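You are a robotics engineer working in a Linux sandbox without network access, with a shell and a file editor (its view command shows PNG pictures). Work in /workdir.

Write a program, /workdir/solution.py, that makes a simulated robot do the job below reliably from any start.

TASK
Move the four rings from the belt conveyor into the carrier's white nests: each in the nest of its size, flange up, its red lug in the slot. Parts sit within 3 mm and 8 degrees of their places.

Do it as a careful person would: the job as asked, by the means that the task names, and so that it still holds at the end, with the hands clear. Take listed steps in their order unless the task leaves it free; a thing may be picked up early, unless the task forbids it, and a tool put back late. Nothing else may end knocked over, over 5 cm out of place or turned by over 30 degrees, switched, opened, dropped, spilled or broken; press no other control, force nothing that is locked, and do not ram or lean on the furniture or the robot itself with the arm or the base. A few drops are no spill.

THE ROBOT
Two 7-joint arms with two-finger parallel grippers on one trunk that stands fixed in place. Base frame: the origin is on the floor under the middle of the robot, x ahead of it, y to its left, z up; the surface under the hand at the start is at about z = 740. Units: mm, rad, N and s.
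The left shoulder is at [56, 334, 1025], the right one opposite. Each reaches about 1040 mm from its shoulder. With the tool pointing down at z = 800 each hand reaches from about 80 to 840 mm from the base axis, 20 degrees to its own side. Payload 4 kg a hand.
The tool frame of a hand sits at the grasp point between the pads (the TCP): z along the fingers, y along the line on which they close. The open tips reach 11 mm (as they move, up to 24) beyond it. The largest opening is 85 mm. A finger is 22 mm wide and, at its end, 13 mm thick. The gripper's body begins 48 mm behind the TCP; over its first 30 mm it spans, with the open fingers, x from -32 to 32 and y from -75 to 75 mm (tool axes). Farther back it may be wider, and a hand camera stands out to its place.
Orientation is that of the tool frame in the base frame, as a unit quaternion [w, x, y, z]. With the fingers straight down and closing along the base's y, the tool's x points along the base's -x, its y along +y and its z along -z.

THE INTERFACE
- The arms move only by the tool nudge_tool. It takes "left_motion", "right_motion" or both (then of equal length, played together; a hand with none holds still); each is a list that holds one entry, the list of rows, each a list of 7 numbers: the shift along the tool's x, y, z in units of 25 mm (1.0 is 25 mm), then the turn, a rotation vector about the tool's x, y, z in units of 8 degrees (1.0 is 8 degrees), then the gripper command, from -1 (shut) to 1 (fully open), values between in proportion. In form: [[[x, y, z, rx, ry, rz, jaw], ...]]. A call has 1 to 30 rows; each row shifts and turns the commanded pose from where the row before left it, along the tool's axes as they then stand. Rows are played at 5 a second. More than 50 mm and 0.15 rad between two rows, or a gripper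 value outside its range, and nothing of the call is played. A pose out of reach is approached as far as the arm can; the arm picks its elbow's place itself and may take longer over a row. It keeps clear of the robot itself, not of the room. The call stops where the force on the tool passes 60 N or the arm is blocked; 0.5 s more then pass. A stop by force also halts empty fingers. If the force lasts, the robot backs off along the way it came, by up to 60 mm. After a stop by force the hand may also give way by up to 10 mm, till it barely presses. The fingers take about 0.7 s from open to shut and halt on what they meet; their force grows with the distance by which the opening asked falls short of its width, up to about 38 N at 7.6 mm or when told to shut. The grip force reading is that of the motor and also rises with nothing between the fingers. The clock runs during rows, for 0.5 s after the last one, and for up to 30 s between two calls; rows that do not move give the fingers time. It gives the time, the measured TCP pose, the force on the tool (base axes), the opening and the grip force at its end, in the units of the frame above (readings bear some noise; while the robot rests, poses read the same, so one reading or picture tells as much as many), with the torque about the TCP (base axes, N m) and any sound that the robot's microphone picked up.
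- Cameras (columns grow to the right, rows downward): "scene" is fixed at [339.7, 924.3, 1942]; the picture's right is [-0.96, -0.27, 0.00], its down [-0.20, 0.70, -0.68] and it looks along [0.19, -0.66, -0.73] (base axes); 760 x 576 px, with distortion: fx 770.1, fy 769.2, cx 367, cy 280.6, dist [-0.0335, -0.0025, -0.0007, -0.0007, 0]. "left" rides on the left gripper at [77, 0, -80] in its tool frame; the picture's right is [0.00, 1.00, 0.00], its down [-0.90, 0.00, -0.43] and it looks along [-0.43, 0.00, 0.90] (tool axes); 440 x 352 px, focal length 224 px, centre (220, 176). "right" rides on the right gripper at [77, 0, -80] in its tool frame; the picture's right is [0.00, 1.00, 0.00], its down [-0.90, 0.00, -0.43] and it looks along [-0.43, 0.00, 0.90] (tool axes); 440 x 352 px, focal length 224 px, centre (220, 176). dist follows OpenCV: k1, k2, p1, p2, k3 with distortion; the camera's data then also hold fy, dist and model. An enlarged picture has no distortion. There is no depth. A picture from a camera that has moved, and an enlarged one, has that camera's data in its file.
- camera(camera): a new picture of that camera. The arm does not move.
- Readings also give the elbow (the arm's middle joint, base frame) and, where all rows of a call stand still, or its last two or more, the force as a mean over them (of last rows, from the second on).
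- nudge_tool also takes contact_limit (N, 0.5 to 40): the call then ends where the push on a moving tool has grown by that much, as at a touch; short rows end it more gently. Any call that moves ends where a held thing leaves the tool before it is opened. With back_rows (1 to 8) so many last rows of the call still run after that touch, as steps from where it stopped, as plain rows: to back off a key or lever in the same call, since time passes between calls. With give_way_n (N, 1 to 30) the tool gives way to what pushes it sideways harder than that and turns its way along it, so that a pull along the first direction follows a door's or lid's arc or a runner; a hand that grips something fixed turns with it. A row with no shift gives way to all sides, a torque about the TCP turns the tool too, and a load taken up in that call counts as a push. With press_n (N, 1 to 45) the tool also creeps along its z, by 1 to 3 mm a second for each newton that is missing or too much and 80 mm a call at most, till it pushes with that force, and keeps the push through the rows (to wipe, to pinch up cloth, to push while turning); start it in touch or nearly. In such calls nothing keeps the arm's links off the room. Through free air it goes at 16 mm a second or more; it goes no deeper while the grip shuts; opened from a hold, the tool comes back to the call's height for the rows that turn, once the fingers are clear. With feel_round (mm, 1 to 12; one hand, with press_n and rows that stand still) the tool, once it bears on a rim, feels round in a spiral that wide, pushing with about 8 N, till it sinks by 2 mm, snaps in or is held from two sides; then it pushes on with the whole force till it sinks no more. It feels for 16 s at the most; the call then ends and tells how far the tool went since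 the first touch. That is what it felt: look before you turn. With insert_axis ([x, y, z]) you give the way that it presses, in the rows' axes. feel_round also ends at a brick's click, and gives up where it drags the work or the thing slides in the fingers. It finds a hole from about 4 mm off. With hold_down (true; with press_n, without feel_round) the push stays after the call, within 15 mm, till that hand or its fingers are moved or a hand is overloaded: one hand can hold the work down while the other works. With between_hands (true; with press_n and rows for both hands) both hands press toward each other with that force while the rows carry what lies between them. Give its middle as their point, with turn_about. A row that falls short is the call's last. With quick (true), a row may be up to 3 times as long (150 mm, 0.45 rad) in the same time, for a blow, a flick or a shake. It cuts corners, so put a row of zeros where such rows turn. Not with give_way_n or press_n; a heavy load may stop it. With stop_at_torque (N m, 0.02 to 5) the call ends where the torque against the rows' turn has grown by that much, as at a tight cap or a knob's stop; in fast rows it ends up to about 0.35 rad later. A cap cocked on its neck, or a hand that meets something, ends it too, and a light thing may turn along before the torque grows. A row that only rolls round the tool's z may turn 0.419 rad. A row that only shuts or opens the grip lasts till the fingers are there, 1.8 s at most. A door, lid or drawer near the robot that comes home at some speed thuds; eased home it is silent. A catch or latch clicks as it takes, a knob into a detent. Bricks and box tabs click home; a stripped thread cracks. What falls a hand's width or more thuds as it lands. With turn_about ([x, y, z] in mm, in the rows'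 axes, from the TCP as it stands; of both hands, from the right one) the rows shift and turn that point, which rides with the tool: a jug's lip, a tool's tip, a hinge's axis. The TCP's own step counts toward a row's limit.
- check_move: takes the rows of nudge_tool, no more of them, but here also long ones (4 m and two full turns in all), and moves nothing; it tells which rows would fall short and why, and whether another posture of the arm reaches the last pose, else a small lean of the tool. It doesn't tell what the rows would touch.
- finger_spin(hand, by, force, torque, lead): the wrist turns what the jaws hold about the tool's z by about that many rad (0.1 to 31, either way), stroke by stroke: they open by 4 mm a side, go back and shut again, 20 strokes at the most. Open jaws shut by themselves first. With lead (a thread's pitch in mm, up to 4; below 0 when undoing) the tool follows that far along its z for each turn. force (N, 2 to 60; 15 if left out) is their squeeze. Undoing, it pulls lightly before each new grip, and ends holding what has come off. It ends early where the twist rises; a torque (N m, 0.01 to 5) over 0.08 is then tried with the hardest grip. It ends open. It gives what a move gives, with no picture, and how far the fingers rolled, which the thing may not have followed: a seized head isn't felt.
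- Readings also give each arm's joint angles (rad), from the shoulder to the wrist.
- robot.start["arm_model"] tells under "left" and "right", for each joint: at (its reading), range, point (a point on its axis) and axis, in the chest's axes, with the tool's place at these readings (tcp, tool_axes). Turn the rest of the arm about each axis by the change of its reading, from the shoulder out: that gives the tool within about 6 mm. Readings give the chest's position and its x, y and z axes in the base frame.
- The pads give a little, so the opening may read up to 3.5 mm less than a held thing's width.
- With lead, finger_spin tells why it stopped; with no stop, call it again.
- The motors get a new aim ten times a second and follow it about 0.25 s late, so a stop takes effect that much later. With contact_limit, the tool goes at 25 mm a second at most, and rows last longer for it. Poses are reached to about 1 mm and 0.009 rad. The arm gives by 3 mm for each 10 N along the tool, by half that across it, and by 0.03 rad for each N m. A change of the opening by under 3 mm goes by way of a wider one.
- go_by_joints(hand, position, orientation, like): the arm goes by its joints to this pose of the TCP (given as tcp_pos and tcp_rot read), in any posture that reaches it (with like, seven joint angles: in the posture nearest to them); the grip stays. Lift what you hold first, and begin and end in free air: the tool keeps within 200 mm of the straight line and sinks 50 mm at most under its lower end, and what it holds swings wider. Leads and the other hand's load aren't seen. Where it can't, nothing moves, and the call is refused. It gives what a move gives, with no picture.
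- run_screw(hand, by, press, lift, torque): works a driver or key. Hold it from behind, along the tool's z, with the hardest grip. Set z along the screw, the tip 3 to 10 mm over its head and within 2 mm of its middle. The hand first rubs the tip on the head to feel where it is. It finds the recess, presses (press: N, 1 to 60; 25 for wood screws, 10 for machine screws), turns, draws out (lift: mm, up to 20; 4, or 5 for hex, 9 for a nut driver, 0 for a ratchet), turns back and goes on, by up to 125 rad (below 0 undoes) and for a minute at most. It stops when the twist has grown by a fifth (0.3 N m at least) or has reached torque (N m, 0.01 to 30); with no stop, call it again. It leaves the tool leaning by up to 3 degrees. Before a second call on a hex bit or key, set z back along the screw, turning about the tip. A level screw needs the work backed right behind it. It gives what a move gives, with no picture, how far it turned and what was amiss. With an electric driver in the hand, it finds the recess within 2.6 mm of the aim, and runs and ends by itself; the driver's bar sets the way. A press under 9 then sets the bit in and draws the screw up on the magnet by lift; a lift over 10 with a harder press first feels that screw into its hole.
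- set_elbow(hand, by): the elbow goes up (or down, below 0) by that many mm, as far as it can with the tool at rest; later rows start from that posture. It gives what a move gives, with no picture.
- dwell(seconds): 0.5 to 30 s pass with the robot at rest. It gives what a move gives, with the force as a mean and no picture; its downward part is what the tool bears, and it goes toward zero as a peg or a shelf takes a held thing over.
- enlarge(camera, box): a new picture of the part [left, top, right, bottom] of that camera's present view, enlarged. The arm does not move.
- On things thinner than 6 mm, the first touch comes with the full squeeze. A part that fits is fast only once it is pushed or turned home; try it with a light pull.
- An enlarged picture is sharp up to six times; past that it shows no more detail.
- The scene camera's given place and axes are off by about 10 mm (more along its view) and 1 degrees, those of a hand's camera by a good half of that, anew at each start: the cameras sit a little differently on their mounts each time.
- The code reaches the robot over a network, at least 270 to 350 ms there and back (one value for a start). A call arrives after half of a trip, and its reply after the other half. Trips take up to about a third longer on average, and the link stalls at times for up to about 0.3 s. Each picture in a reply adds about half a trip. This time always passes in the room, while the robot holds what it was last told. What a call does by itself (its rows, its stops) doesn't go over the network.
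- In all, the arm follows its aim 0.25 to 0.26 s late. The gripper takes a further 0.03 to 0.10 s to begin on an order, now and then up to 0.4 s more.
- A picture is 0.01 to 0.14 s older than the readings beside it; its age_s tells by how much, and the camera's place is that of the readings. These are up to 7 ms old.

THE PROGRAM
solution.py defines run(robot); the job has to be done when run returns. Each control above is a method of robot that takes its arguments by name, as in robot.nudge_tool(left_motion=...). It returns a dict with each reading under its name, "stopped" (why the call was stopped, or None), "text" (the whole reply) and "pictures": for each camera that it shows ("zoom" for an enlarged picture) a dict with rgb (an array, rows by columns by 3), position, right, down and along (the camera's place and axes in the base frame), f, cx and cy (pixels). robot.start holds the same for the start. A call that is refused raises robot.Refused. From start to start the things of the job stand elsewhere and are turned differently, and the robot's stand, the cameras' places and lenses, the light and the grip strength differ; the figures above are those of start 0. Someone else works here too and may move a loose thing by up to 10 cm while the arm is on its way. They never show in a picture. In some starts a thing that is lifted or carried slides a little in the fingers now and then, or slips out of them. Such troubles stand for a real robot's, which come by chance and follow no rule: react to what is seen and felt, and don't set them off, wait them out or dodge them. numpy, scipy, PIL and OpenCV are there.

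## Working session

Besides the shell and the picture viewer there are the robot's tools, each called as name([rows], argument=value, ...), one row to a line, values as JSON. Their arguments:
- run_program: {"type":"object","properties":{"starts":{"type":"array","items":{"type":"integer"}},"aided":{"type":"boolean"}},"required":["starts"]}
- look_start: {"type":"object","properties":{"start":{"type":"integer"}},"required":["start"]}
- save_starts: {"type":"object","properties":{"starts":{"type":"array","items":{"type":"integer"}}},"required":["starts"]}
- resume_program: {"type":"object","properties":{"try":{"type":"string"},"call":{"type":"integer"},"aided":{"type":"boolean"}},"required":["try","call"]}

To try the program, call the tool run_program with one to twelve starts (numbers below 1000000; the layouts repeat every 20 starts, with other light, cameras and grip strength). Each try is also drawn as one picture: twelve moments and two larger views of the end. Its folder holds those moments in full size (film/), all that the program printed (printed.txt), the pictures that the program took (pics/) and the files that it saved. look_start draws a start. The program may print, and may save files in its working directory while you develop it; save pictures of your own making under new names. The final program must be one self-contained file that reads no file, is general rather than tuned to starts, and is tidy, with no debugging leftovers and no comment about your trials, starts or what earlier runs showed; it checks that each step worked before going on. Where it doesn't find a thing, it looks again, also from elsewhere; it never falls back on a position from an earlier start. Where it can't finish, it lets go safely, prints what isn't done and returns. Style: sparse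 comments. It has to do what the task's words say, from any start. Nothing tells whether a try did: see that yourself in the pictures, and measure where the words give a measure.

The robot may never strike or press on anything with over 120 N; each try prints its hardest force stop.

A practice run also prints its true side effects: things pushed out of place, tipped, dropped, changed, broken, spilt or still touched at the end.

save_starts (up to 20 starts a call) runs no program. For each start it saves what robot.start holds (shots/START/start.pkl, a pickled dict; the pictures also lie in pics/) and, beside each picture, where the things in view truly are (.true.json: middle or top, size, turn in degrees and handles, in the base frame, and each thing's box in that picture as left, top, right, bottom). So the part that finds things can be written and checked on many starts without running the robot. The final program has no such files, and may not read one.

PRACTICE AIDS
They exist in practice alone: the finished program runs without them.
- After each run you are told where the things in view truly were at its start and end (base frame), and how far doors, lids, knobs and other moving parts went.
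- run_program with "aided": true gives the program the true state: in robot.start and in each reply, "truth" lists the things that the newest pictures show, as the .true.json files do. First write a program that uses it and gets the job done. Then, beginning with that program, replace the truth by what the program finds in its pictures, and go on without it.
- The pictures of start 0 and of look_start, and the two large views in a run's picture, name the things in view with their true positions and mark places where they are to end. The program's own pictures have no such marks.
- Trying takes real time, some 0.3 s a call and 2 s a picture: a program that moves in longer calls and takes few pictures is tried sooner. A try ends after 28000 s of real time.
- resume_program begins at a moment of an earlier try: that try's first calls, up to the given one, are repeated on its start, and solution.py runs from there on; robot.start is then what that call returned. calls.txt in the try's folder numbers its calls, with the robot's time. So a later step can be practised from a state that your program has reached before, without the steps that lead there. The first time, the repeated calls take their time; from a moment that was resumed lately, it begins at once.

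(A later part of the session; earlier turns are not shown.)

run_program(starts=[212,213,214,215,216,217,218,219,220,221,222,223], aided=true)

```text
start 212: the program ran to its end; ended at 209 s after 120 calls; force stops 0; side effects: none; picture: runs/026_start212/film.png
truly, at the start (base frame, mm): smallest lugged ring middle [639.0, -289.0, 817.0], turned -154.0 degrees; small lugged ring middle [601.0, 119.0, 817.0], turned 25.0 degrees; large lugged ring middle [626.0, -195.0, 817.0], turned -18.0 degrees; largest lugged ring middle [633.0, -79.0, 818.0], turned 25.0 degrees; leaflet middle [823.0, 103.0, 873.0], turned -100.0 degrees; nest carrier middle [455.0, -100.0, 751.0], turned -90.0 degrees
truly, at the end (base frame, mm): smallest lugged ring middle [456.0, -49.0, 769.0], turned 0.0 degrees; small lugged ring middle [455.0, -248.0, 769.0], turned 90.0 degrees; large lugged ring middle [456.0, 49.0, 769.0], turned -90.0 degrees; largest lugged ring middle [453.0, -150.0, 769.0], turned 180.0 degrees; nest carrier middle [455.0, -100.0, 751.0], turned -90.0 degrees
[209] All four rings are in their nests.

start 213: the program ran to its end; ended at 326 s after 151 calls; force stops 0; side effects: none; picture: runs/026_start213/film.png
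truly, at the start (base frame, mm): smallest lugged ring middle [559.0, -158.0, 817.0], turned -175.0 degrees; small lugged ring middle [564.0, 188.0, 817.0], turned 133.0 degrees; large lugged ring middle [552.0, -83.0, 817.0], turned 138.0 degrees; largest lugged ring middle [569.0, 82.0, 817.0], turned 110.0 degrees; nest carrier middle [405.0, 0.0, 751.0], turned -90.0 degrees; leaflet middle [819.0, 138.0, 873.0], turned -95.0 degrees; two-way radio middle [830.0, -200.0, 832.0], turned -80.0 degrees
truly, at the end (base frame, mm): smallest lugged ring middle [406.0, 50.0, 769.0], turned 0.0 degrees; large lugged ring middle [405.0, 149.0, 769.0], turned -90.0 degrees; largest lugged ring middle [403.0, -50.0, 769.0], turned -179.0 degrees; nest carrier middle [405.0, 0.0, 751.0], turned -90.0 degrees
[228] largest ring: it slipped out of the fingers
[325] All four rings are in their nests.

start 214: the program ran to its end; ended at 394 s after 179 calls; force stops 0; side effects: none; picture: runs/026_start214/film.png
truly, at the start (base frame, mm): smallest lugged ring middle [631.0, -375.0, 817.0], turned -28.0 degrees; small lugged ring middle [611.0, 259.0, 817.0], turned -103.0 degrees; large lugged ring middle [636.0, -219.0, 817.0], turned -173.0 degrees; largest lugged ring middle [619.0, -54.0, 817.0], turned -52.0 degrees; nest carrier middle [455.0, -50.0, 751.0], turned -90.0 degrees; leaflet middle [841.0, 88.0, 873.0], turned -83.0 degrees
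truly, at the end (base frame, mm): smallest lugged ring middle [456.0, 1.0, 769.0], turned 1.0 degrees; small lugged ring middle [455.0, -198.0, 769.0], turned 90.0 degrees; large lugged ring middle [455.0, 98.0, 769.0], turned -90.0 degrees; largest lugged ring middle [453.0, -100.0, 769.0], turned 180.0 degrees; nest carrier middle [455.0, -50.0, 751.0], turned -90.0 degrees
[74] smallest ring: it slipped out of the fingers
[93] smallest ring: it is no longer where it was
[141] smallest ring: there is no place to take it to with this grip
[141] smallest ring: there is no place to take it to with this grip
[394] All four rings are in their nests.

start 215: the program ran to its end; ended at 300 s after 146 calls; force stops 0; side effects: none; picture: runs/026_start215/film.png
truly, at the start (base frame, mm): smallest lugged ring middle [551.0, -382.0, 817.0], turned 160.0 degrees; small lugged ring middle [569.0, 100.0, 817.0], turned -168.0 degrees; large lugged ring middle [555.0, -148.0, 817.0], turned -150.0 degrees; largest lugged ring middle [579.0, -33.0, 817.0], turned 148.0 degrees; leaflet middle [782.0, 181.0, 873.0], turned -93.0 degrees; nest carrier middle [405.0, -50.0, 751.0], turned -90.0 degrees
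truly, at the end (base frame, mm): smallest lugged ring middle [407.0, 1.0, 769.0], turned 0.0 degrees; small lugged ring middle [405.0, -198.0, 769.0], turned 90.0 degrees; large lugged ring middle [405.0, 98.0, 769.0], turned -91.0 degrees; largest lugged ring middle [404.0, -100.0, 769.0], turned 180.0 degrees; nest carrier middle [405.0, -50.0, 751.0], turned -90.0 degrees
[87] smallest ring: it is no longer where it was
[300] All four rings are in their nests.

start 216: the program ran to its end; ended at 240 s after 130 calls; force stops 0; side effects: none; picture: runs/026_start216/film.png
truly, at the start (base frame, mm): smallest lugged ring middle [671.0, -266.0, 817.0], turned 88.0 degrees; small lugged ring middle [662.0, 136.0, 817.0], turned 52.0 degrees; large lugged ring middle [684.0, -85.0, 817.0], turned 130.0 degrees; largest lugged ring middle [666.0, 39.0, 817.0], turned 109.0 degrees; nest carrier middle [505.0, -50.0, 751.0], turned -90.0 degrees
truly, at the end (base frame, mm): smallest lugged ring middle [507.0, 0.0, 769.0], turned 1.0 degrees; small lugged ring middle [505.0, -198.0, 769.0], turned 90.0 degrees; large lugged ring middle [505.0, 99.0, 769.0], turned -90.0 degrees; largest lugged ring middle [503.0, -100.0, 769.0], turned 180.0 degrees; nest carrier middle [505.0, -50.0, 751.0], turned -90.0 degrees
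[240] All four rings are in their nests.

start 217: the program ran to its end; ended at 268 s after 131 calls; force stops 0; side effects: none; picture: runs/026_start217/film.png
truly, at the start (base frame, mm): smallest lugged ring middle [626.0, -115.0, 817.0], turned 103.0 degrees; small lugged ring middle [610.0, 339.0, 817.0], turned -33.0 degrees; large lugged ring middle [622.0, 8.0, 817.0], turned 107.0 degrees; largest lugged ring middle [629.0, 161.0, 817.0], turned 119.0 degrees; nest carrier middle [455.0, 0.0, 751.0], turned -90.0 degrees; leaflet middle [831.0, 264.0, 873.0], turned -104.0 degrees; two-way radio middle [880.0, -200.0, 832.0], turned -80.0 degrees
truly, at the end (base frame, mm): smallest lugged ring middle [457.0, 50.0, 769.0], turned 0.0 degrees; small lugged ring middle [456.0, -148.0, 769.0], turned 90.0 degrees; large lugged ring middle [455.0, 148.0, 769.0], turned -90.0 degrees; largest lugged ring middle [453.0, -50.0, 769.0], turned 180.0 degrees; nest carrier middle [455.0, 0.0, 751.0], turned -90.0 degrees
[268] All four rings are in their nests.

start 218: the program ran to its end; ended at 268 s after 135 calls; force stops 0; side effects: none; picture: runs/026_start218/film.png
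truly, at the start (base frame, mm): smallest lugged ring middle [577.0, -315.0, 817.0], turned 83.0 degrees; small lugged ring middle [569.0, 107.0, 817.0], turned -85.0 degrees; large lugged ring middle [571.0, -63.0, 817.0], turned -48.0 degrees; largest lugged ring middle [569.0, 31.0, 817.0], turned 110.0 degrees; two-way radio middle [830.0, -250.0, 832.0], turned -80.0 degrees; leaflet middle [764.0, 65.0, 873.0], turned -97.0 degrees; nest carrier middle [405.0, -50.0, 751.0], turned -90.0 degrees
truly, at the end (base frame, mm): smallest lugged ring middle [407.0, 0.0, 769.0], turned 0.0 degrees; small lugged ring middle [405.0, -199.0, 769.0], turned 90.0 degrees; large lugged ring middle [406.0, 98.0, 769.0], turned -90.0 degrees; largest lugged ring middle [404.0, -100.0, 769.0], turned 180.0 degrees; nest carrier middle [405.0, -50.0, 751.0], turned -90.0 degrees
[70] smallest ring: it is no longer where it was
[268] All four rings are in their nests.

start 219: the program ran to its end; ended at 256 s after 129 calls; force stops 0; side effects: none; picture: runs/026_start219/film.png
truly, at the start (base frame, mm): smallest lugged ring middle [558.0, -234.0, 817.0], turned 75.0 degrees; small lugged ring middle [559.0, 322.0, 817.0], turned 98.0 degrees; large lugged ring middle [554.0, -90.0, 817.0], turned 48.0 degrees; largest lugged ring middle [570.0, 71.0, 817.0], turned -1.0 degrees; nest carrier middle [405.0, 50.0, 751.0], turned -90.0 degrees; leaflet middle [810.0, 256.0, 873.0], turned -85.0 degrees; two-way radio middle [830.0, -150.0, 832.0], turned -80.0 degrees
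truly, at the end (base frame, mm): smallest lugged ring middle [407.0, 100.0, 769.0], turned 0.0 degrees; small lugged ring middle [405.0, -99.0, 769.0], turned 90.0 degrees; large lugged ring middle [405.0, 199.0, 769.0], turned -90.0 degrees; largest lugged ring middle [405.0, 0.0, 769.0], turned -180.0 degrees; nest carrier middle [405.0, 50.0, 751.0], turned -90.0 degrees
[255] All four rings are in their nests.

start 220: the program ran to its end; ended at 283 s after 136 calls; force stops 0; side effects: none; picture: runs/026_start220/film.png
truly, at the start (base frame, mm): smallest lugged ring middle [657.0, -218.0, 817.0], turned 7.0 degrees; small lugged ring middle [687.0, 227.0, 817.0], turned 119.0 degrees; large lugged ring middle [677.0, 130.0, 817.0], turned -101.0 degrees; largest lugged ring middle [669.0, -19.0, 817.0], turned 110.0 degrees; nest carrier middle [505.0, -100.0, 751.0], turned -90.0 degrees
truly, at the end (base frame, mm): smallest lugged ring middle [507.0, -50.0, 769.0], turned 0.0 degrees; small lugged ring middle [505.0, -249.0, 769.0], turned 90.0 degrees; large lugged ring middle [505.0, 48.0, 769.0], turned -89.0 degrees; largest lugged ring middle [503.0, -149.0, 769.0], turned -180.0 degrees; nest carrier middle [505.0, -100.0, 751.0], turned -90.0 degrees
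[283] All four rings are in their nests.

start 221: the program ran to its end; ended at 282 s after 145 calls; force stops 0; side effects: none; picture: runs/026_start221/film.png
truly, at the start (base frame, mm): smallest lugged ring middle [558.0, 91.0, 817.0], turned -27.0 degrees; small lugged ring middle [556.0, 428.0, 817.0], turned 41.0 degrees; large lugged ring middle [559.0, -39.0, 817.0], turned -70.0 degrees; largest lugged ring middle [570.0, 191.0, 817.0], turned -91.0 degrees; nest carrier middle [405.0, 100.0, 751.0], turned -90.0 degrees; leaflet middle [764.0, 230.0, 873.0], turned -95.0 degrees
truly, at the end (base frame, mm): smallest lugged ring middle [407.0, 150.0, 769.0], turned 0.0 degrees; small lugged ring middle [405.0, -49.0, 769.0], turned 90.0 degrees; large lugged ring middle [406.0, 249.0, 769.0], turned -91.0 degrees; largest lugged ring middle [404.0, 50.0, 769.0], turned 180.0 degrees; nest carrier middle [405.0, 100.0, 751.0], turned -90.0 degrees
[282] All four rings are in their nests.

start 222: the program ran to its end; ended at 223 s after 128 calls; force stops 0; side effects: none; picture: runs/026_start222/film.png
truly, at the start (base frame, mm): smallest lugged ring middle [630.0, -444.0, 817.0], turned 95.0 degrees; small lugged ring middle [606.0, 223.0, 817.0], turned -151.0 degrees; large lugged ring middle [632.0, -363.0, 817.0], turned 135.0 degrees; largest lugged ring middle [619.0, -166.0, 817.0], turned 27.0 degrees; nest carrier middle [455.0, -100.0, 751.0], turned -90.0 degrees; leaflet middle [853.0, 18.0, 873.0], turned -83.0 degrees
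truly, at the end (base frame, mm): smallest lugged ring middle [457.0, -50.0, 769.0], turned 0.0 degrees; small lugged ring middle [455.0, -248.0, 769.0], turned 90.0 degrees; large lugged ring middle [456.0, 48.0, 769.0], turned -91.0 degrees; largest lugged ring middle [453.0, -150.0, 769.0], turned -179.0 degrees; nest carrier middle [455.0, -100.0, 751.0], turned -90.0 degrees
[222] All four rings are in their nests.

start 223: the program ran to its end; ended at 246 s after 133 calls; force stops 0; side effects: none; picture: runs/026_start223/film.png
truly, at the start (base frame, mm): smallest lugged ring middle [641.0, -349.0, 817.0], turned -155.0 degrees; small lugged ring middle [635.0, 217.0, 817.0], turned 154.0 degrees; large lugged ring middle [617.0, -160.0, 817.0], turned 84.0 degrees; largest lugged ring middle [617.0, 48.0, 817.0], turned 108.0 degrees; nest carrier middle [455.0, -50.0, 751.0], turned -90.0 degrees
truly, at the end (base frame, mm): smallest lugged ring middle [457.0, 0.0, 769.0], turned 0.0 degrees; small lugged ring middle [455.0, -199.0, 769.0], turned 90.0 degrees; large lugged ring middle [455.0, 99.0, 769.0], turned -91.0 degrees; largest lugged ring middle [454.0, -100.0, 769.0], turned -180.0 degrees; nest carrier middle [455.0, -50.0, 751.0], turned -90.0 degrees
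[246] All four rings are in their nests.
```

```bash
cd /workdir; ls; ls runs | tail -30; wc -l dev/*.py solution.py
```

```text
dev
pics
runs
shots
solution.py
start0
017_start51
017_start66
024_start111
024_start122
024_start142
024_start51
025_start200
025_start201
025_start202
025_start203
025_start204
025_start205
025_start206
025_start207
025_start208
025_start209
025_start210
025_start211
026_start212
026_start213
026_start214
026_start215
026_start216
026_start217
026_start218
026_start219
026_start220
026_start221
026_start222
026_start223
    30 dev/ba0.py
    61 dev/ba1.py
    48 dev/ba2.py
  1513 dev/core.py
    13 dev/dbg.py
    23 dev/drop.py
    30 dev/ds.py
    11 dev/ed.py
    36 dev/explore_head.py
    25 dev/fallen_data.py
    85 dev/harness.py
    22 dev/lg.py
    11 dev/mkref.py
   616 dev/p1_vision.py
   613 dev/p1_vision_v3.py
   320 dev/p2_arm.py
   577 dev/p3_job.py
   568 dev/p3_job_v3.py
    26 dev/probe.py
    11 dev/pushtest.py
    25 dev/rect.py
    31 dev/rv.py
     8 dev/t1.py
    15 dev/t_bar.py
    33 dev/t_cand.py
    27 dev/t_fall.py
    36 dev/t_feat.py
    21 dev/t_geo.py
    20 dev/t_loc.py
    22 dev/t_loc2.py
    11 dev/t_low.py
    27 dev/t_plan.py
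     2 dev/t_rail.py
    18 dev/t_route.py
    20 dev/t_sc.py
    23 dev/t_scan.py
    11 dev/t_seed.py
    12 dev/t_spot.py
    28 dev/t_start.py
    18 dev/t_yaw.py
  1598 solution.py
  6645 total
```

```bash
cd /workdir/dev; cat p1_vision.py
```

```text
"""Load the four lugged rings from the belt conveyor into the carrier's nests.

Parts are found by fitting edge models to the hand cameras' pictures. Poses are 4 x 4 matrices
in the base frame (mm). A ring's or a nest's frame has its origin in the middle of the top face,
z up and x toward the lug or the slot. Sizes are numbered 0 (smallest) to 3.
"""
import contextlib
import functools
import itertools
import operator
from collections import namedtuple

import cv2
import numpy as np
from numpy.lib.stride_tricks import sliding_window_view
from scipy.ndimage import map_coordinates, maximum_filter
from scipy.optimize import least_squares
from scipy.spatial.distance import cdist
from scipy.spatial.transform import Rotation

NAMES = ("smallest", "small", "large", "largest")
TABLE = 740.0
BELT = TABLE + 60.0
PLATE = TABLE + 12.0
NEST_HEIGHT = 10.5
NEST_TOP = PLATE + NEST_HEIGHT
RING_HEIGHT = 34.0
FLANGE = 4.0
DEG = np.pi / 180

Fit = namedtuple("Fit", "pose quality merit points pixels normals")
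merit_of = operator.attrgetter("merit")


# ---------------------------------------------------------------- poses

def shift(x=0.0, y=0.0, z=0.0):
    pose = np.eye(4)
    pose[:3, 3] = x, y, z
    return pose


def turn(x=0.0, y=0.0, z=0.0):
    pose = np.eye(4)
    pose[:3, :3] = Rotation.from_rotvec([x, y, z]).as_matrix()
    return pose


def step_pose(step):
    return shift(*step[:3]) @ turn(*step[3:])


def step_between(a, b):
    change = inv(a) @ b
    return np.r_[change[:3, 3], Rotation.from_matrix(change[:3, :3]).as_rotvec()]


def inv(pose):
    return np.linalg.inv(pose)


def apply(pose, points):
    return np.asarray(points) @ pose[:3, :3].T + pose[:3, 3]


def apply_each(poses, points):
    return points @ np.swapaxes(poses[:, :3, :3], 1, 2) + poses[:, None, :3, 3]


def upright(x, y, z, yaw):
    return shift(x, y, z) @ turn(z=yaw)


def yaw_of(pose):
    return np.arctan2(pose[..., 1, 0] - pose[..., 0, 1], pose[..., 0, 0] + pose[..., 1, 1])


def tilt_of(pose):
    return np.arccos(np.clip(pose[..., 2, 2], -1, 1))


def wrap(angle):
    return (angle + np.pi) % (2 * np.pi) - np.pi


def at_height(pose, z):
    return shift(z=z - pose[2, 3]) @ pose


def apart(a, b):
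    return np.linalg.norm(a[..., :2, 3] - b[..., :2, 3], axis=-1)


def angle_between(a, b):
    return np.arccos(np.clip(((a[..., :3, :3] * b[..., :3, :3]).sum((-1, -2)) - 1) / 2, -1, 1))


def unit(vectors):
    return vectors / (np.linalg.norm(vectors, axis=-1, keepdims=True) + 1e-9)


def corners(xs, ys, zs):
    return np.array(list(itertools.product(xs, ys, zs)), float)


DOWN = turn(x=np.pi)
MOUNT = shift(77, 0, -80) @ turn(y=-25.5 * DEG) @ turn(z=np.pi / 2)


def tip_reach(width):
    """How far the finger tips stand beyond the TCP at this opening."""
    return 57.15 * np.sqrt(1 - (width / 114.3 - 0.11) ** 2) - 33.2


# ---------------------------------------------------------------- edge models

class Shape:
    def __init__(self):
        self.points, self.tangents = np.zeros((0, 3)), np.zeros((0, 3))

    def add(self, points, tangents):
        self.points = np.vstack([self.points, points])
        self.tangents = np.vstack([self.tangents, tangents])

    def add_circle(self, radius, z, gap, count=48):
        edge = np.arcsin(gap / radius)
        a = np.linspace(edge, 2 * np.pi - edge, count)
        self.add(np.c_[radius * np.cos(a), radius * np.sin(a), np.full(count, z)],
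                 np.c_[-np.sin(a), np.cos(a), np.zeros(count)])

    def add_line(self, a, b, count=5):
        a, b = np.array(a, float), np.array(b, float)
        self.add(a + np.outer(np.linspace(0.2, 0.8, count), b - a),
                 np.tile((b - a) / np.linalg.norm(b - a), (count, 1)))

    def outline(self, eye):
        return self.points, self.tangents

    def edges(self, eye, part=None):
        """The edge points that the shape itself doesn't hide from eye, with their tangents."""
        points, tangents = part or self.outline(eye)
        rays = eye - points
        rays /= np.linalg.norm(rays, axis=1)[:, None]
        along = np.r_[0.4, 0.8, 1.3, 2:66:1.5]
        seen = ~self.inside(points[:, None] + rays[:, None] * along[:, None]).any(1)
        return points[seen], tangents[seen]


class Nest(Shape):
    def __init__(self, size):
        super().__init__()
        self.bore, self.radius, self.slot, self.chamfer = 16.5 + 3 * size, 24.6 + 3 * size, 4.0, 1.0
        for radius, z in ((self.radius, 0), (self.bore, -self.chamfer)):
            self.add_circle(radius, z, 6.5)
            self.add_circle(radius, -NEST_HEIGHT, 6.5, 32)
        for y, z in itertools.product((-self.slot, self.slot), (-self.chamfer, -NEST_HEIGHT)):
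            self.add_line((self.bore, y, z), (self.radius - 0.5, y, z), 6)

    def inside(self, q):
        x, y, z = np.moveaxis(q, -1, 0)
        r, cut = np.hypot(x, y), np.maximum(0, z + self.chamfer) + 0.15
        wall = (r < self.radius - 0.15) & (r > self.bore + cut) & (z < -0.15)
        return wall & ~((x > 0) & (abs(y) < self.slot + cut))


class Ring(Shape):
    def __init__(self, size, lugged=True):
        super().__init__()
        self.bore, self.hollow, self.body, self.radius = (r + 3.0 * size for r in (10, 12, 16, 19))
        self.lug, self.lug_half = (self.radius + 2.75) * lugged, 3.45
        self.cap = np.array([self.radius - 0.4, 0, -0.8])
        foot, cap_end, gap = 0.2 - RING_HEIGHT, self.radius - 3.85, 5 if lugged else 1
        self.add_circle(self.radius - 0.1, -0.2, gap)
        self.add_circle(self.bore + 0.1, 0, 1, 36)
        self.face = self.points, self.tangents
        self.add_circle(self.radius, -FLANGE, gap, 40)
        self.add_circle(self.bore, -FLANGE, 1, 30)
        self.add_circle(self.body + 0.2, -FLANGE - 0.2, gap, 30)
        self.add_circle(self.body - 0.1, foot + 0.7, gap)
        self.add_circle(self.hollow, -RING_HEIGHT, 1, 36)
        plain = len(self.points)
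        if lugged:
            for side in (-1, 1):
                self.add_line((self.lug, side * self.lug_half, 0), (self.lug, side * self.lug_half, foot - 4), 10)
                self.add_line((self.body, side * self.lug_half, 0), (self.body, side * self.lug_half, foot - 4), 6)
                self.add_line((cap_end, side * 3.35, 0.1), (self.lug, side * 3.35, 0.1))
                self.add_line((self.body, side * self.lug_half, foot), (self.lug, side * self.lug_half, foot), 3)
            for x, z in ((self.lug, foot), (cap_end, 0.1)):
                self.add_line((x, -self.lug_half, z), (x, self.lug_half, z), 6)
        self.rib = self.points[plain:], self.tangents[plain:]

    def outline(self, eye):
        distance = np.hypot(eye[0], eye[1])
        if distance < self.radius + 10:
            return self.points, self.tangents
        r = np.tile(np.r_[np.full(10, self.body), self.radius, self.radius], 2)
        z = np.tile(np.r_[np.linspace(-31, -7, 10), -2.8, -1.2], 2)
        a = np.arctan2(eye[1], eye[0]) + np.repeat([-1, 1], 12) * np.arccos(r / distance)
        limbs = np.c_[r * np.cos(a), r * np.sin(a), z]
        return np.vstack([self.points, limbs]), np.vstack([self.tangents, np.tile([0, 0, 1], (24, 1))])

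    def inside(self, q):
        x, y, z = np.moveaxis(q, -1, 0)
        r = np.hypot(x, y)
        lug = (x > 0) & (x < self.lug - 0.15) & (abs(y) < self.lug_half - 0.2)
        flange = (r < self.radius - 0.25) & (r > self.bore + 0.25) & (z > 0.15 - FLANGE)
        wall = ((r < self.body - 0.25) | lug) & (r > self.hollow + 0.25)
        return (wall | flange) & (z < -0.15) & (z > 0.4 - RING_HEIGHT)


NESTS = [Nest(size) for size in range(4)]
RINGS = [Ring(size) for size in range(4)]
BUSHES = [Ring(size, lugged=False) for size in range(4)]
MIDDLE = np.array([0, 0, -RING_HEIGHT / 2])


# ---------------------------------------------------------------- pictures

class View:
    """A hand camera's picture with the camera's pose; what the fingers cover is masked."""

    def __init__(self, picture, tool, mount, width):
        self.rgb = np.asarray(picture["rgb"], np.float32)
        self.f, self.centre = picture["f"], np.array([picture["cx"], picture["cy"]]) - 0.5
        self.tool, self.pose = tool, tool @ mount
        self.eye = self.pose[:3, 3]
        self.tensors = {}
        self.mask = np.zeros(self.rgb.shape[:2], np.uint8)
        self.explained = self.mask.copy()
        tip, half = tip_reach(width), width / 2 + 0.5
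        for side in (-1, 1):
            self.cover(apply(tool, corners((-12, 12), (side * half, side * (half + 15)), (tip + 1, tip - 40))))
            self.cover(apply(tool, corners((-17, 17), (side * half, side * 75), (tip - 40, -75))))

    def cover(self, points):
        hull = cv2.convexHull(np.round(self.project(points)).astype(np.int32))
        cv2.fillConvexPoly(self.mask, hull, 1)

    def explain(self, shape, pose):
        """Mark the edges of a known thing, so that a search passes over them."""
        radius = int(np.ceil(2.2 * self.scale(pose[:3, 3])))
        for pixel in self.project(apply(pose, shape.edges(apply(inv(pose), self.eye))[0])):
            cv2.circle(self.explained, tuple(np.round(pixel).astype(int).tolist()), radius, 1, -1)

    def project(self, points, camera=None):
        local = apply(inv(self.pose if camera is None else camera), points)
        return self.f * local[..., :2] / np.maximum(local[..., 2:], 1.0) + self.centre

    def ray(self, pixel):
        ray = self.pose[:3, :3] @ np.r_[(pixel - self.centre) / self.f, 1]
        return ray / np.linalg.norm(ray)

    def point_at(self, pixel, z):
        ray = self.ray(pixel)
        return self.eye + ray * (z - self.eye[2]) / min(ray[2], -1e-3)

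    def scale(self, point):
        """Pixels per mm at this point."""
        return self.f / max((point - self.eye) @ self.pose[:3, 2], 20.0)

    def shows(self, pixels):
        rows, columns = self.mask.shape
        u, v = np.round(pixels[..., 0]).astype(int), np.round(pixels[..., 1]).astype(int)
        within = (u > 1) & (u < columns - 2) & (v > 1) & (v < rows - 2)
        return within & (self.mask[np.clip(v, 0, rows - 1), np.clip(u, 0, columns - 1)] == 0)

    @staticmethod
    def sample(image, pixels):
        return map_coordinates(image, [pixels[..., 1], pixels[..., 0]], order=1, mode="nearest")

    def edge_strength(self, pixels, normals, blur):
        """The colour gradient along the normals, less its part across them."""
        blur = round(2 * max(blur, 1.0)) / 2
        if blur not in self.tensors:
            smooth = cv2.GaussianBlur(self.rgb, (0, 0), 0.8 * blur)
            gx, gy = (cv2.Sobel(smooth, -1, i, 1 - i) * blur / 8 for i in (1, 0))
            self.tensors[blur] = [(a * b).mean(2) for a, b in ((gx, gx), (gx, gy), (gy, gy))]
        xx, xy, yy = (self.sample(t, pixels) for t in self.tensors[blur])
        along = xx * normals[..., 0] ** 2 + 2 * xy * normals[..., 0] * normals[..., 1] + yy * normals[..., 1] ** 2
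        return np.sqrt(np.maximum(along - 3 * (xx + yy - along), 0))

    def trace(self, points, tangents):
        pixels = self.project(points)
        ahead = self.project(points + 0.1 * tangents) - pixels
        ahead /= np.linalg.norm(ahead, axis=-1, keepdims=True) + 1e-9
        return pixels, ahead[..., ::-1] * [-1, 1]

    def red_spots(self):
        """Middle pixel and area of each red patch."""
        red = self.rgb[..., 0]
        mask = (red - self.rgb[..., 1:].max(2)) / (red + 25) > 0.3
        _, _, stats, middles = cv2.connectedComponentsWithStats(mask.astype(np.uint8))
        return [(m, s[4]) for m, s in zip(middles[1:], stats[1:]) if s[4] >= 4]


Match = namedtuple("Match", "points pixels normals offset found shown share")


def shares(spots):
    """Weights for an outline's points (mm) that count crowded and coinciding edges only once."""
    return 1 / np.maximum(1 - cdist(spots, spots, "sqeuclidean") / 2.5 ** 2, 0).sum(1)


def match_edges(view, shape, pose, reach):
    """For each visible model point the picture's likeliest edge within reach pixels along its normal."""
    points, tangents = shape.edges(apply(inv(pose), view.eye))
    pixels, normals = view.trace(apply(pose, points), tangents @ pose[:3, :3].T)
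    offsets = np.arange(-np.ceil(reach) - 1, np.ceil(reach) + 1.1, 0.5)
    profile = view.edge_strength(pixels[:, None] + normals[:, None] * offsets[:, None], normals[:, None], 1)
    before, here, after = profile[:, :-2], profile[:, 1:-1], profile[:, 2:]
    peaks = (here >= before) & (here > after) & (here > 2.0)
    merit = peaks * np.sqrt(here) * np.exp(-(offsets[1:-1] / reach) ** 2)
    best = np.arange(len(points)), merit.argmax(1)
    wide = np.pad(profile, ((0, 0), (1, 1)), "edge")
    low, high = wide[:, :-4][best], wide[:, 4:][best]
    bend = np.minimum(low + high - 2 * here[best], -1e-6)
    offset = offsets[1:-1][best[1]] + np.clip(0.5 * (low - high) / bend, -0.5, 0.5)
    shown = view.shows(pixels)
    return Match(points, pixels + normals * offset[:, None], normals, offset, peaks.any(1) & shown, shown,
                 shares(pixels / view.scale(pose[:3, 3])))


def fit_shape(view, shape, guess, spread, reach=2.5):
    """Refine a pose on the picture's edges. spread: the guess's uncertainty along and about its axes.

    The quality is the share of the outline's length that is matched, in the direction where that is least.
    """
    pose, scale, firm = guess, view.scale(guess[:3, 3]), 1 / np.asarray(spread, float) ** 2
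    for span in np.array([1, 0.75, 0.5, 0.35, 0.25, 0.25]) * reach * scale:
        span = max(span, 1.3)
        match = match_edges(view, shape, pose, span)
        if match.found.sum() < 25:
            return Fit(guess, 0.0, 0.0, None, None, None)
        points, pixels, normals, *_, share = (field[match.found] for field in match)
        for _ in range(4):
            relative = inv(view.pose) @ pose
            local = apply(relative, points)
            plane = local[:, :2] / local[:, 2:]
            error = ((view.f * plane + view.centre - pixels) * normals).sum(1)
            pull = (np.c_[normals, -(normals * plane).sum(1)] * view.f / local[:, 2:]) @ relative[:3, :3]
            jacobian = np.c_[pull, np.cross(points, pull)]
            weight = 1.5 * share / (1 + (error / (0.4 * span)) ** 2) / max(1, span / 2) ** 2
            normal = jacobian.T @ (jacobian * weight[:, None]) + np.diag(firm)
            gradient = jacobian.T @ (weight * error) + firm * step_between(guess, pose)
            pose = pose @ step_pose(-np.linalg.solve(normal, gradient))
    tolerance = max(0.7, 0.4 * scale)
    match = match_edges(view, shape, pose, 1.5 * tolerance)
    good = match.found & (abs(match.offset) < tolerance)
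    angles = np.arange(0, 180, 15) * DEG
    length = match.share * (np.c_[np.cos(angles), np.sin(angles)] @ match.normals.T) ** 4
    quality = (length @ good / (length @ np.where(match.shown, 1, 0.3) + 1e-9)).min()
    proof = match.share @ (good - 0.5 * (match.shown & ~good)) / (5 * shape.radius)
    return Fit(pose, quality, quality + proof, match.points[good], match.pixels[good], match.normals[good])


def best_fit(view, shape, guesses, spread, keep=3):
    """Rank many guesses by the edges under them and refine the best few."""
    guesses = np.asarray(guesses)
    blur = 0.8 * view.scale(guesses[0][:3, 3])

    def support(poses, points, tangents):
        rotations = np.swapaxes(poses[:, :3, :3], 1, 2)
        pixels, normals = view.trace(points @ rotations + poses[:, None, :3, 3], tangents @ rotations)
        strength = view.edge_strength(pixels, normals, blur) * view.shows(pixels)
        return (strength / (strength + 5)).mean(1)

    if len(guesses) > 8 * keep:
        points, tangents = shape.edges(apply(inv(guesses.mean(0)), view.eye)) \
            if np.linalg.det(guesses.mean(0)) > 0.7 else shape.face
        guesses = guesses[np.argsort(-support(guesses, points, tangents))[:8 * keep]]
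    merit = [support(g[None], *shape.edges(apply(inv(g), view.eye)))[0] for g in guesses]
    fits = [fit_shape(view, shape, guesses[i], spread) for i in np.argsort(merit)[::-1][:keep]]
    return max(fits, key=merit_of)


def spot_nests(view):
    """Empty nests in a wide picture, as {size: Fit}."""
    pitch = 1.5
    grid = np.stack(np.meshgrid(np.arange(150, 900, pitch), np.arange(-650, 650, pitch), [NEST_TOP],
                                indexing="ij"), -1)[:, :, 0]
    pixels, grey = view.project(grid), view.rgb.min(2)
    plan = view.sample(grey, pixels)
    radius = pitch * np.hypot(*np.mgrid[-27:28, -27:28])
    angles = np.arange(0, 360, 3) * DEG
    found = []
    for size, nest in enumerate(NESTS):
        template = ((radius > nest.bore) & (radius < nest.radius)).astype(np.float32)
        score = np.pad(cv2.matchTemplate(plan, template, cv2.TM_CCOEFF_NORMED), 27) * view.shows(pixels)
        for i, j in np.argwhere((score == maximum_filter(score, 21)) & (score > 0.55)):
            rim = grid[i, j] + (nest.bore + 4) * np.c_[np.cos(angles), np.sin(angles), 0 * angles]
            rim = view.project(rim)
            level = view.sample(grey, rim)
            gap = np.where(view.shows(rim), np.roll(level, 1) + level + np.roll(level, -1), np.inf) / 3
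            if np.median(level) < 110 or gap.min() > 0.75 * np.median(level):
                continue
            guess = upright(*grid[i, j], angles[gap.argmin()])
            fit = fit_shape(view, nest, guess, (5, 5, 3, 0.01, 0.01, 0.15))
            middle = view.sample(grey, view.project(fit.pose[None, :3, 3]))[0]
            if fit.quality > 0.5 and abs(fit.pose[2, 3] - NEST_TOP) < 14 and middle < 0.5 * np.median(level):
                found.append((size, fit))
    return distinct(found, lambda fit: fit.quality - abs(fit.pose[2, 3] - NEST_TOP) / 100)


def distinct(found, merit):
    """The best fit for each size, no two of them in one place."""
    chosen = {}
    for size, fit in sorted(found, key=lambda item: -merit(item[1])):
        if size not in chosen and all(apart(fit.pose, other.pose) > 25 for other in chosen.values()):
            chosen[size] = fit
    return chosen


def on_cap(ring, orientations, places):
    """Ring poses, in every orientation, whose red cap lies at each of the places."""
    poses = np.repeat(np.asarray(orientations), len(places), 0)
    poses[:, :3, 3] = np.tile(places, (len(orientations), 1)) - poses[:, :3, :3] @ ring.cap
    return poses


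YAWS = [turn(z=a * DEG) for a in range(0, 360, 4)]


def cap_spots(view):
    """Places that could be the red caps of rings standing on the belt."""
    caps = [(view.point_at(pixel, BELT + RING_HEIGHT - 0.8), area) for pixel, area in view.red_spots]
    return [cap for cap, area in caps
            if 12 < area / view.scale(cap) ** 2 < 130 and np.linalg.norm(cap - view.eye) < 450]


def spot_rings(view):
    """Rings that stand flange up on the belt, as {size: Fit}."""
    top, found = BELT + RING_HEIGHT, []
    for cap, (size, ring) in itertools.product(cap_spots(view), enumerate(RINGS)):
        fit = best_fit(view, ring, on_cap(ring, YAWS, [cap]), (4, 4, 2, 0.015, 0.015, 0.15), 2)
        if fit.quality > 0.55 and abs(fit.pose[2, 3] - top) < 12:
            found.append((size, fit))
    return distinct(found, lambda fit: fit.quality - abs(fit.pose[2, 3] - top) / 100)


LOOSE = (8, 8, 8, 0.2, 0.2, 0.1)
PITCH = 1.5
RIM = 28
SLOPES = 16


@functools.lru_cache(maxsize=64)
def outlines(size, distance):
    """A ring's edges from every side: its attitudes, and each edge point's slope, row and column."""
    attitudes, lengths, marks = [], [], []
    for polar in np.arange(0, 181, 10) * DEG:
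        tipped = turn(y=-polar) @ shift(*-MIDDLE)
        points, tangents = BUSHES[size].edges(apply(inv(tipped), [0, 0, distance]))
        ends = [apply(tipped, points + along * tangents) for along in (0, 1)]
        start, end = ((p[:, 0] + 1j * p[:, 1]) * distance / (distance - p[:, 2]) for p in ends)
        length = np.cumsum(shares(np.c_[start.real, start.imag]))
        picked = np.searchsorted(length, (np.arange(72) + 0.5) / 72 * length[-1])
        picked = picked[np.argsort(abs(np.sin(np.angle(end - start)[picked])))]
        for spin in np.linspace(0, 2 * np.pi, max(round(36 * np.sin(polar)), 1), endpoint=False):
            spots, slopes = start[picked] * np.exp(1j * spin) / PITCH, np.angle(end - start)[picked] + spin
            attitudes.append(turn(z=spin) @ tipped)
            lengths.append(length[-1])
            marks.append([np.round(slopes / np.pi * SLOPES) % SLOPES, spots.imag + RIM, spots.real + RIM])
    marks = np.moveaxis(np.clip(np.round(marks), 0, 2 * RIM).astype(int), 1, 0)
    return np.array(attitudes), np.float32(lengths / np.mean(lengths)), marks


def scan(view, size, middle, span, keep=1):
    """The likeliest poses, in any attitude, of a ring within span of middle, as [(merit, pose)]."""
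    sight = view.eye - middle
    distance = np.linalg.norm(sight)
    frame = shift(*middle) @ turn(z=np.arctan2(sight[1], sight[0])) @ turn(y=np.arccos(sight[2] / distance))
    half = round(span / PITCH)
    ticks = (np.arange(2 * (2 * (half + RIM) + 1)) - 2 * (half + RIM) - 0.5) * PITCH / 2
    pixels = view.project(apply(frame, np.stack([*np.meshgrid(ticks, ticks), np.zeros((len(ticks),) * 2)], -1)))
    scale = view.f / distance
    source = cv2.GaussianBlur(view.rgb, (0, 0), 0.35 * scale) if scale > 1.5 else view.rgb
    patch = cv2.remap(source, pixels.astype(np.float32), None, cv2.INTER_LINEAR, borderMode=cv2.BORDER_REPLICATE)
    patch = cv2.GaussianBlur(patch, (0, 0), 0.8)
    field = ((cv2.Sobel(patch, -1, 0, 1) / 8 - 1j * cv2.Sobel(patch, -1, 1, 0) / 8) ** 2).mean(2)
    strength = np.sqrt(abs(field)) + 1e-3
    field *= view.shows(pixels) * (view.sample(view.explained, pixels) == 0) / (strength * (strength + 4))
    field = field.reshape(len(ticks) // 2, 2, -1, 2).mean((1, 3))
    maps = np.array([cv2.GaussianBlur((field * np.exp(-2j * np.pi * k / SLOPES)).real, (0, 0), 0.6)
                     for k in range(SLOPES)])
    windows = sliding_window_view((100 * maps).astype(np.int8), (2 * half + 1,) * 2, (1, 2))
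    attitudes, lengths, marks = outlines(size, round(1.12 ** round(np.log(distance) / np.log(1.12))))
    thirds = windows[tuple(marks)].reshape(len(attitudes), 3, 24, -1).sum(2, dtype=np.int16)
    merit = (thirds.sum(1, dtype=np.int16) + 3 * thirds.min(1)) * (lengths[:, None] ** 0.4 / 14400)
    found = []
    for i in np.argsort(-merit.max(1)):
        row, column = divmod(merit[i].argmax(), 2 * half + 1)
        pose = frame @ shift((column - half) * PITCH, (row - half) * PITCH) @ attitudes[i]
        if all(pose[:3, 2] @ other[:3, 2] < 0.98 or apart(pose, other) > 6 for _, other in found):
            found.append((merit[i].max(), pose))
            if len(found) == keep:
                break
    return found


def cap_sign(view, ring, pose):
    """Near 1 if red shows where the cap would be, -1 if it ought to and doesn't, else 0."""
    cap = apply(pose, ring.cap)
    pixel, scale = view.project(cap), view.scale(cap)
    miss = min((np.linalg.norm(spot - pixel) / scale for spot, area in view.red_spots
                if 4 < area / scale ** 2 < 200), default=np.inf)
    if miss < 5:
        return 1 - miss / 8
    return -float(view.shows(pixel) and view.ray(pixel) @ pose[:3, 2] < -0.3)


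def find_lug(view, ring, pose):
    """The best Fit of the lugged ring for a pose whose turn about the ring's axis is unknown."""
    def evidence(turned):
        points, tangents = ring.edges(apply(inv(turned), view.eye), ring.rib)
        pixels, normals = view.trace(apply(turned, points), tangents @ turned[:3, :3].T)
        strength = view.edge_strength(pixels, normals, 0.6 * view.scale(pose[:3, 3]))[view.shows(pixels)]
        return (strength / (strength + 5) - 0.45).sum() / 10 + 2 * cap_sign(view, ring, turned)

    merits = np.array([evidence(pose @ yaw) for yaw in YAWS])
    peaks = [i for i in np.argsort(-merits) if merits[i] == maximum_filter(merits, 7, mode="wrap")[i]]
    return max((fit_ring(view, ring, pose @ YAWS[i]) for i in peaks[:3]), key=merit_of)


def fit_ring(view, ring, guess):
    fit = fit_shape(view, ring, guess, LOOSE)
    sign = cap_sign(view, ring, fit.pose) if ring.lug else 0
    return fit._replace(quality=fit.quality + min(0.08 * sign, 0.25 * sign), merit=fit.merit + 0.3 * sign)


def polish(view, ring, fit, tries):
    """Shake a fit and refine it again, to get it off neighbouring edges."""
    chance = np.random.default_rng(0)
    for _ in range(tries):
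        depth = chance.normal(0, 0.025) * (fit.pose[:3, 3] - view.eye)
        wobble = shift(*MIDDLE) @ turn(*chance.normal(0, (0.13, 0.13, 0.03))) @ shift(*-MIDDLE)
        fit = max(fit, fit_ring(view, ring, shift(*depth) @ fit.pose @ wobble), key=merit_of)
    return fit


def alike(a, b):
    return a[:3, 2] @ b[:3, 2] > 0.93 and np.linalg.norm(apply(a, MIDDLE) - apply(b, MIDDLE)) < 9


def locate(view, size, middle, plausible, guess=None):
    """The best Fit of a ring in any plausible attitude near middle, or None. One like the guess is favoured."""
    ring, bush, fits = RINGS[size], BUSHES[size], []
    if guess is not None:
        fits.append(polish(view, ring, fit_ring(view, ring, guess), 5))
        if fits[0].quality > 0.82 and plausible(fits[0].pose):
            return fits[0]
    seeds = [pose for depth in (0.92, 1, 1.08)
             for _, pose in scan(view, size, view.eye + depth * (middle - view.eye), 20, 14)]
    rough = []
    for fit in sorted((fit_shape(view, bush, pose, LOOSE, 3.5) for pose in seeds), key=merit_of, reverse=True):
        rough += [] if any(alike(fit.pose, other.pose) for other in rough) else [fit]
    rough = sorted((polish(view, bush, fit, 6) for fit in rough[:8]), key=merit_of, reverse=True)
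    rough = [fit.pose for fit in rough if plausible(fit.pose)][:3] + [fit.pose for fit in fits]
    fits += [polish(view, ring, find_lug(view, ring, pose), 6) for pose in rough]
    for i, fit in enumerate(fits):
        if guess is not None and alike(fit.pose, guess):
            fits[i] = fit._replace(merit=fit.merit + 0.25 + 0.1 * (angle_between(fit.pose, guess) < 15 * DEG))
    return max((fit for fit in fits if plausible(fit.pose)), key=merit_of, default=None)


def level(view, size, pose):
    """The pose set square on a floor, if the picture bears that out."""
    ring, flipped = RINGS[size], DOWN if pose[2, 2] < 0 else np.eye(4)
    if tilt_of(pose @ flipped) > 7 * DEG:
        return pose
    best, needed = pose, fit_shape(view, ring, pose, LOOSE).quality - 0.08
    for floor in (TABLE, PLATE, NEST_TOP, BELT):
        z = floor + RING_HEIGHT * (pose[2, 2] > 0)
        if abs(z - pose[2, 3]) < 10:
            guess = upright(*view.point_at(view.project(pose[:3, 3]), z), yaw_of(pose @ flipped)) @ flipped
            fit = fit_shape(view, ring, guess, (3, 3, 0.05, 0.001, 0.001, 0.1))
            if fit.quality > needed:
                best, needed = upright(*fit.pose[:2, 3], z, yaw_of(fit.pose @ flipped)) @ flipped, fit.quality
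    return best


def spot_belt(views, carrier):
    """The green belt that runs beside the carrier: its frame (y along it) and half its length."""
    def greenness(frame, across, along):
        points = apply(frame, corners(across, along, [0])).reshape(len(across), len(along), 3)
        pixels = [view.project(points) for view in views]
        shown = np.array([view.shows(p) for view, p in zip(views, pixels)])
        levels = np.array([view.sample(green, p) for view, green, p in zip(views, greens, pixels)])
        return (levels * shown).sum(0) / np.maximum(shown.sum(0), 1)

    greens = [np.clip((v.rgb[..., 1] - v.rgb[..., ::2].max(2)) / (v.rgb[..., 1] + 15), 0, 0.2) for v in views]
    across, along = np.arange(50.0, 330), np.arange(-700.0, 700, 5)
    edges = np.r_[[-1] * 9, 0, 0, [1] * 9, np.zeros(52), [1] * 9, 0, 0, [-1] * 9] / 18
    found = []
    for angle in np.arange(-8, 8.1, 0.25) * DEG:
        frame = at_height(carrier, BELT) @ turn(z=angle)
        contrast = np.convolve(greenness(frame, across, along[::4]).sum(1) * 20, edges, "same")
        found.append((contrast.max(), frame @ shift(x=across[contrast.argmax()] - 0.5)))
    contrast, frame = max(found, key=lambda item: item[0])
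    profile = greenness(frame, (-30, 0, 30, -42, 42), along)
    on_belt = along[np.convolve(profile[:3].max(0) - profile[3:].mean(0) > 0.06, np.ones(5), "same") > 3]
    if contrast < 20 or len(on_belt) < 60:
        return None
    return frame @ shift(y=(on_belt[0] + on_belt[-1]) / 2), (on_belt[-1] - on_belt[0]) / 2


def spot_barrier(views, belt):
    """How far along the belt the light barrier's red reflector stands, or None. It is larger than a ring's cap."""
    found = [(np.inf, None)]
    for view in views:
        for pixel, area in view.red_spots:
            place = view.point_at(pixel, BELT + 16)
            x, y, _ = apply(inv(belt), place)
            if abs(abs(x) - 46) < 14 and area / view.scale(place) ** 2 > 115:
                found.append((np.linalg.norm(place - view.eye), y))
    return min(found, key=lambda item: item[0])[1]
```

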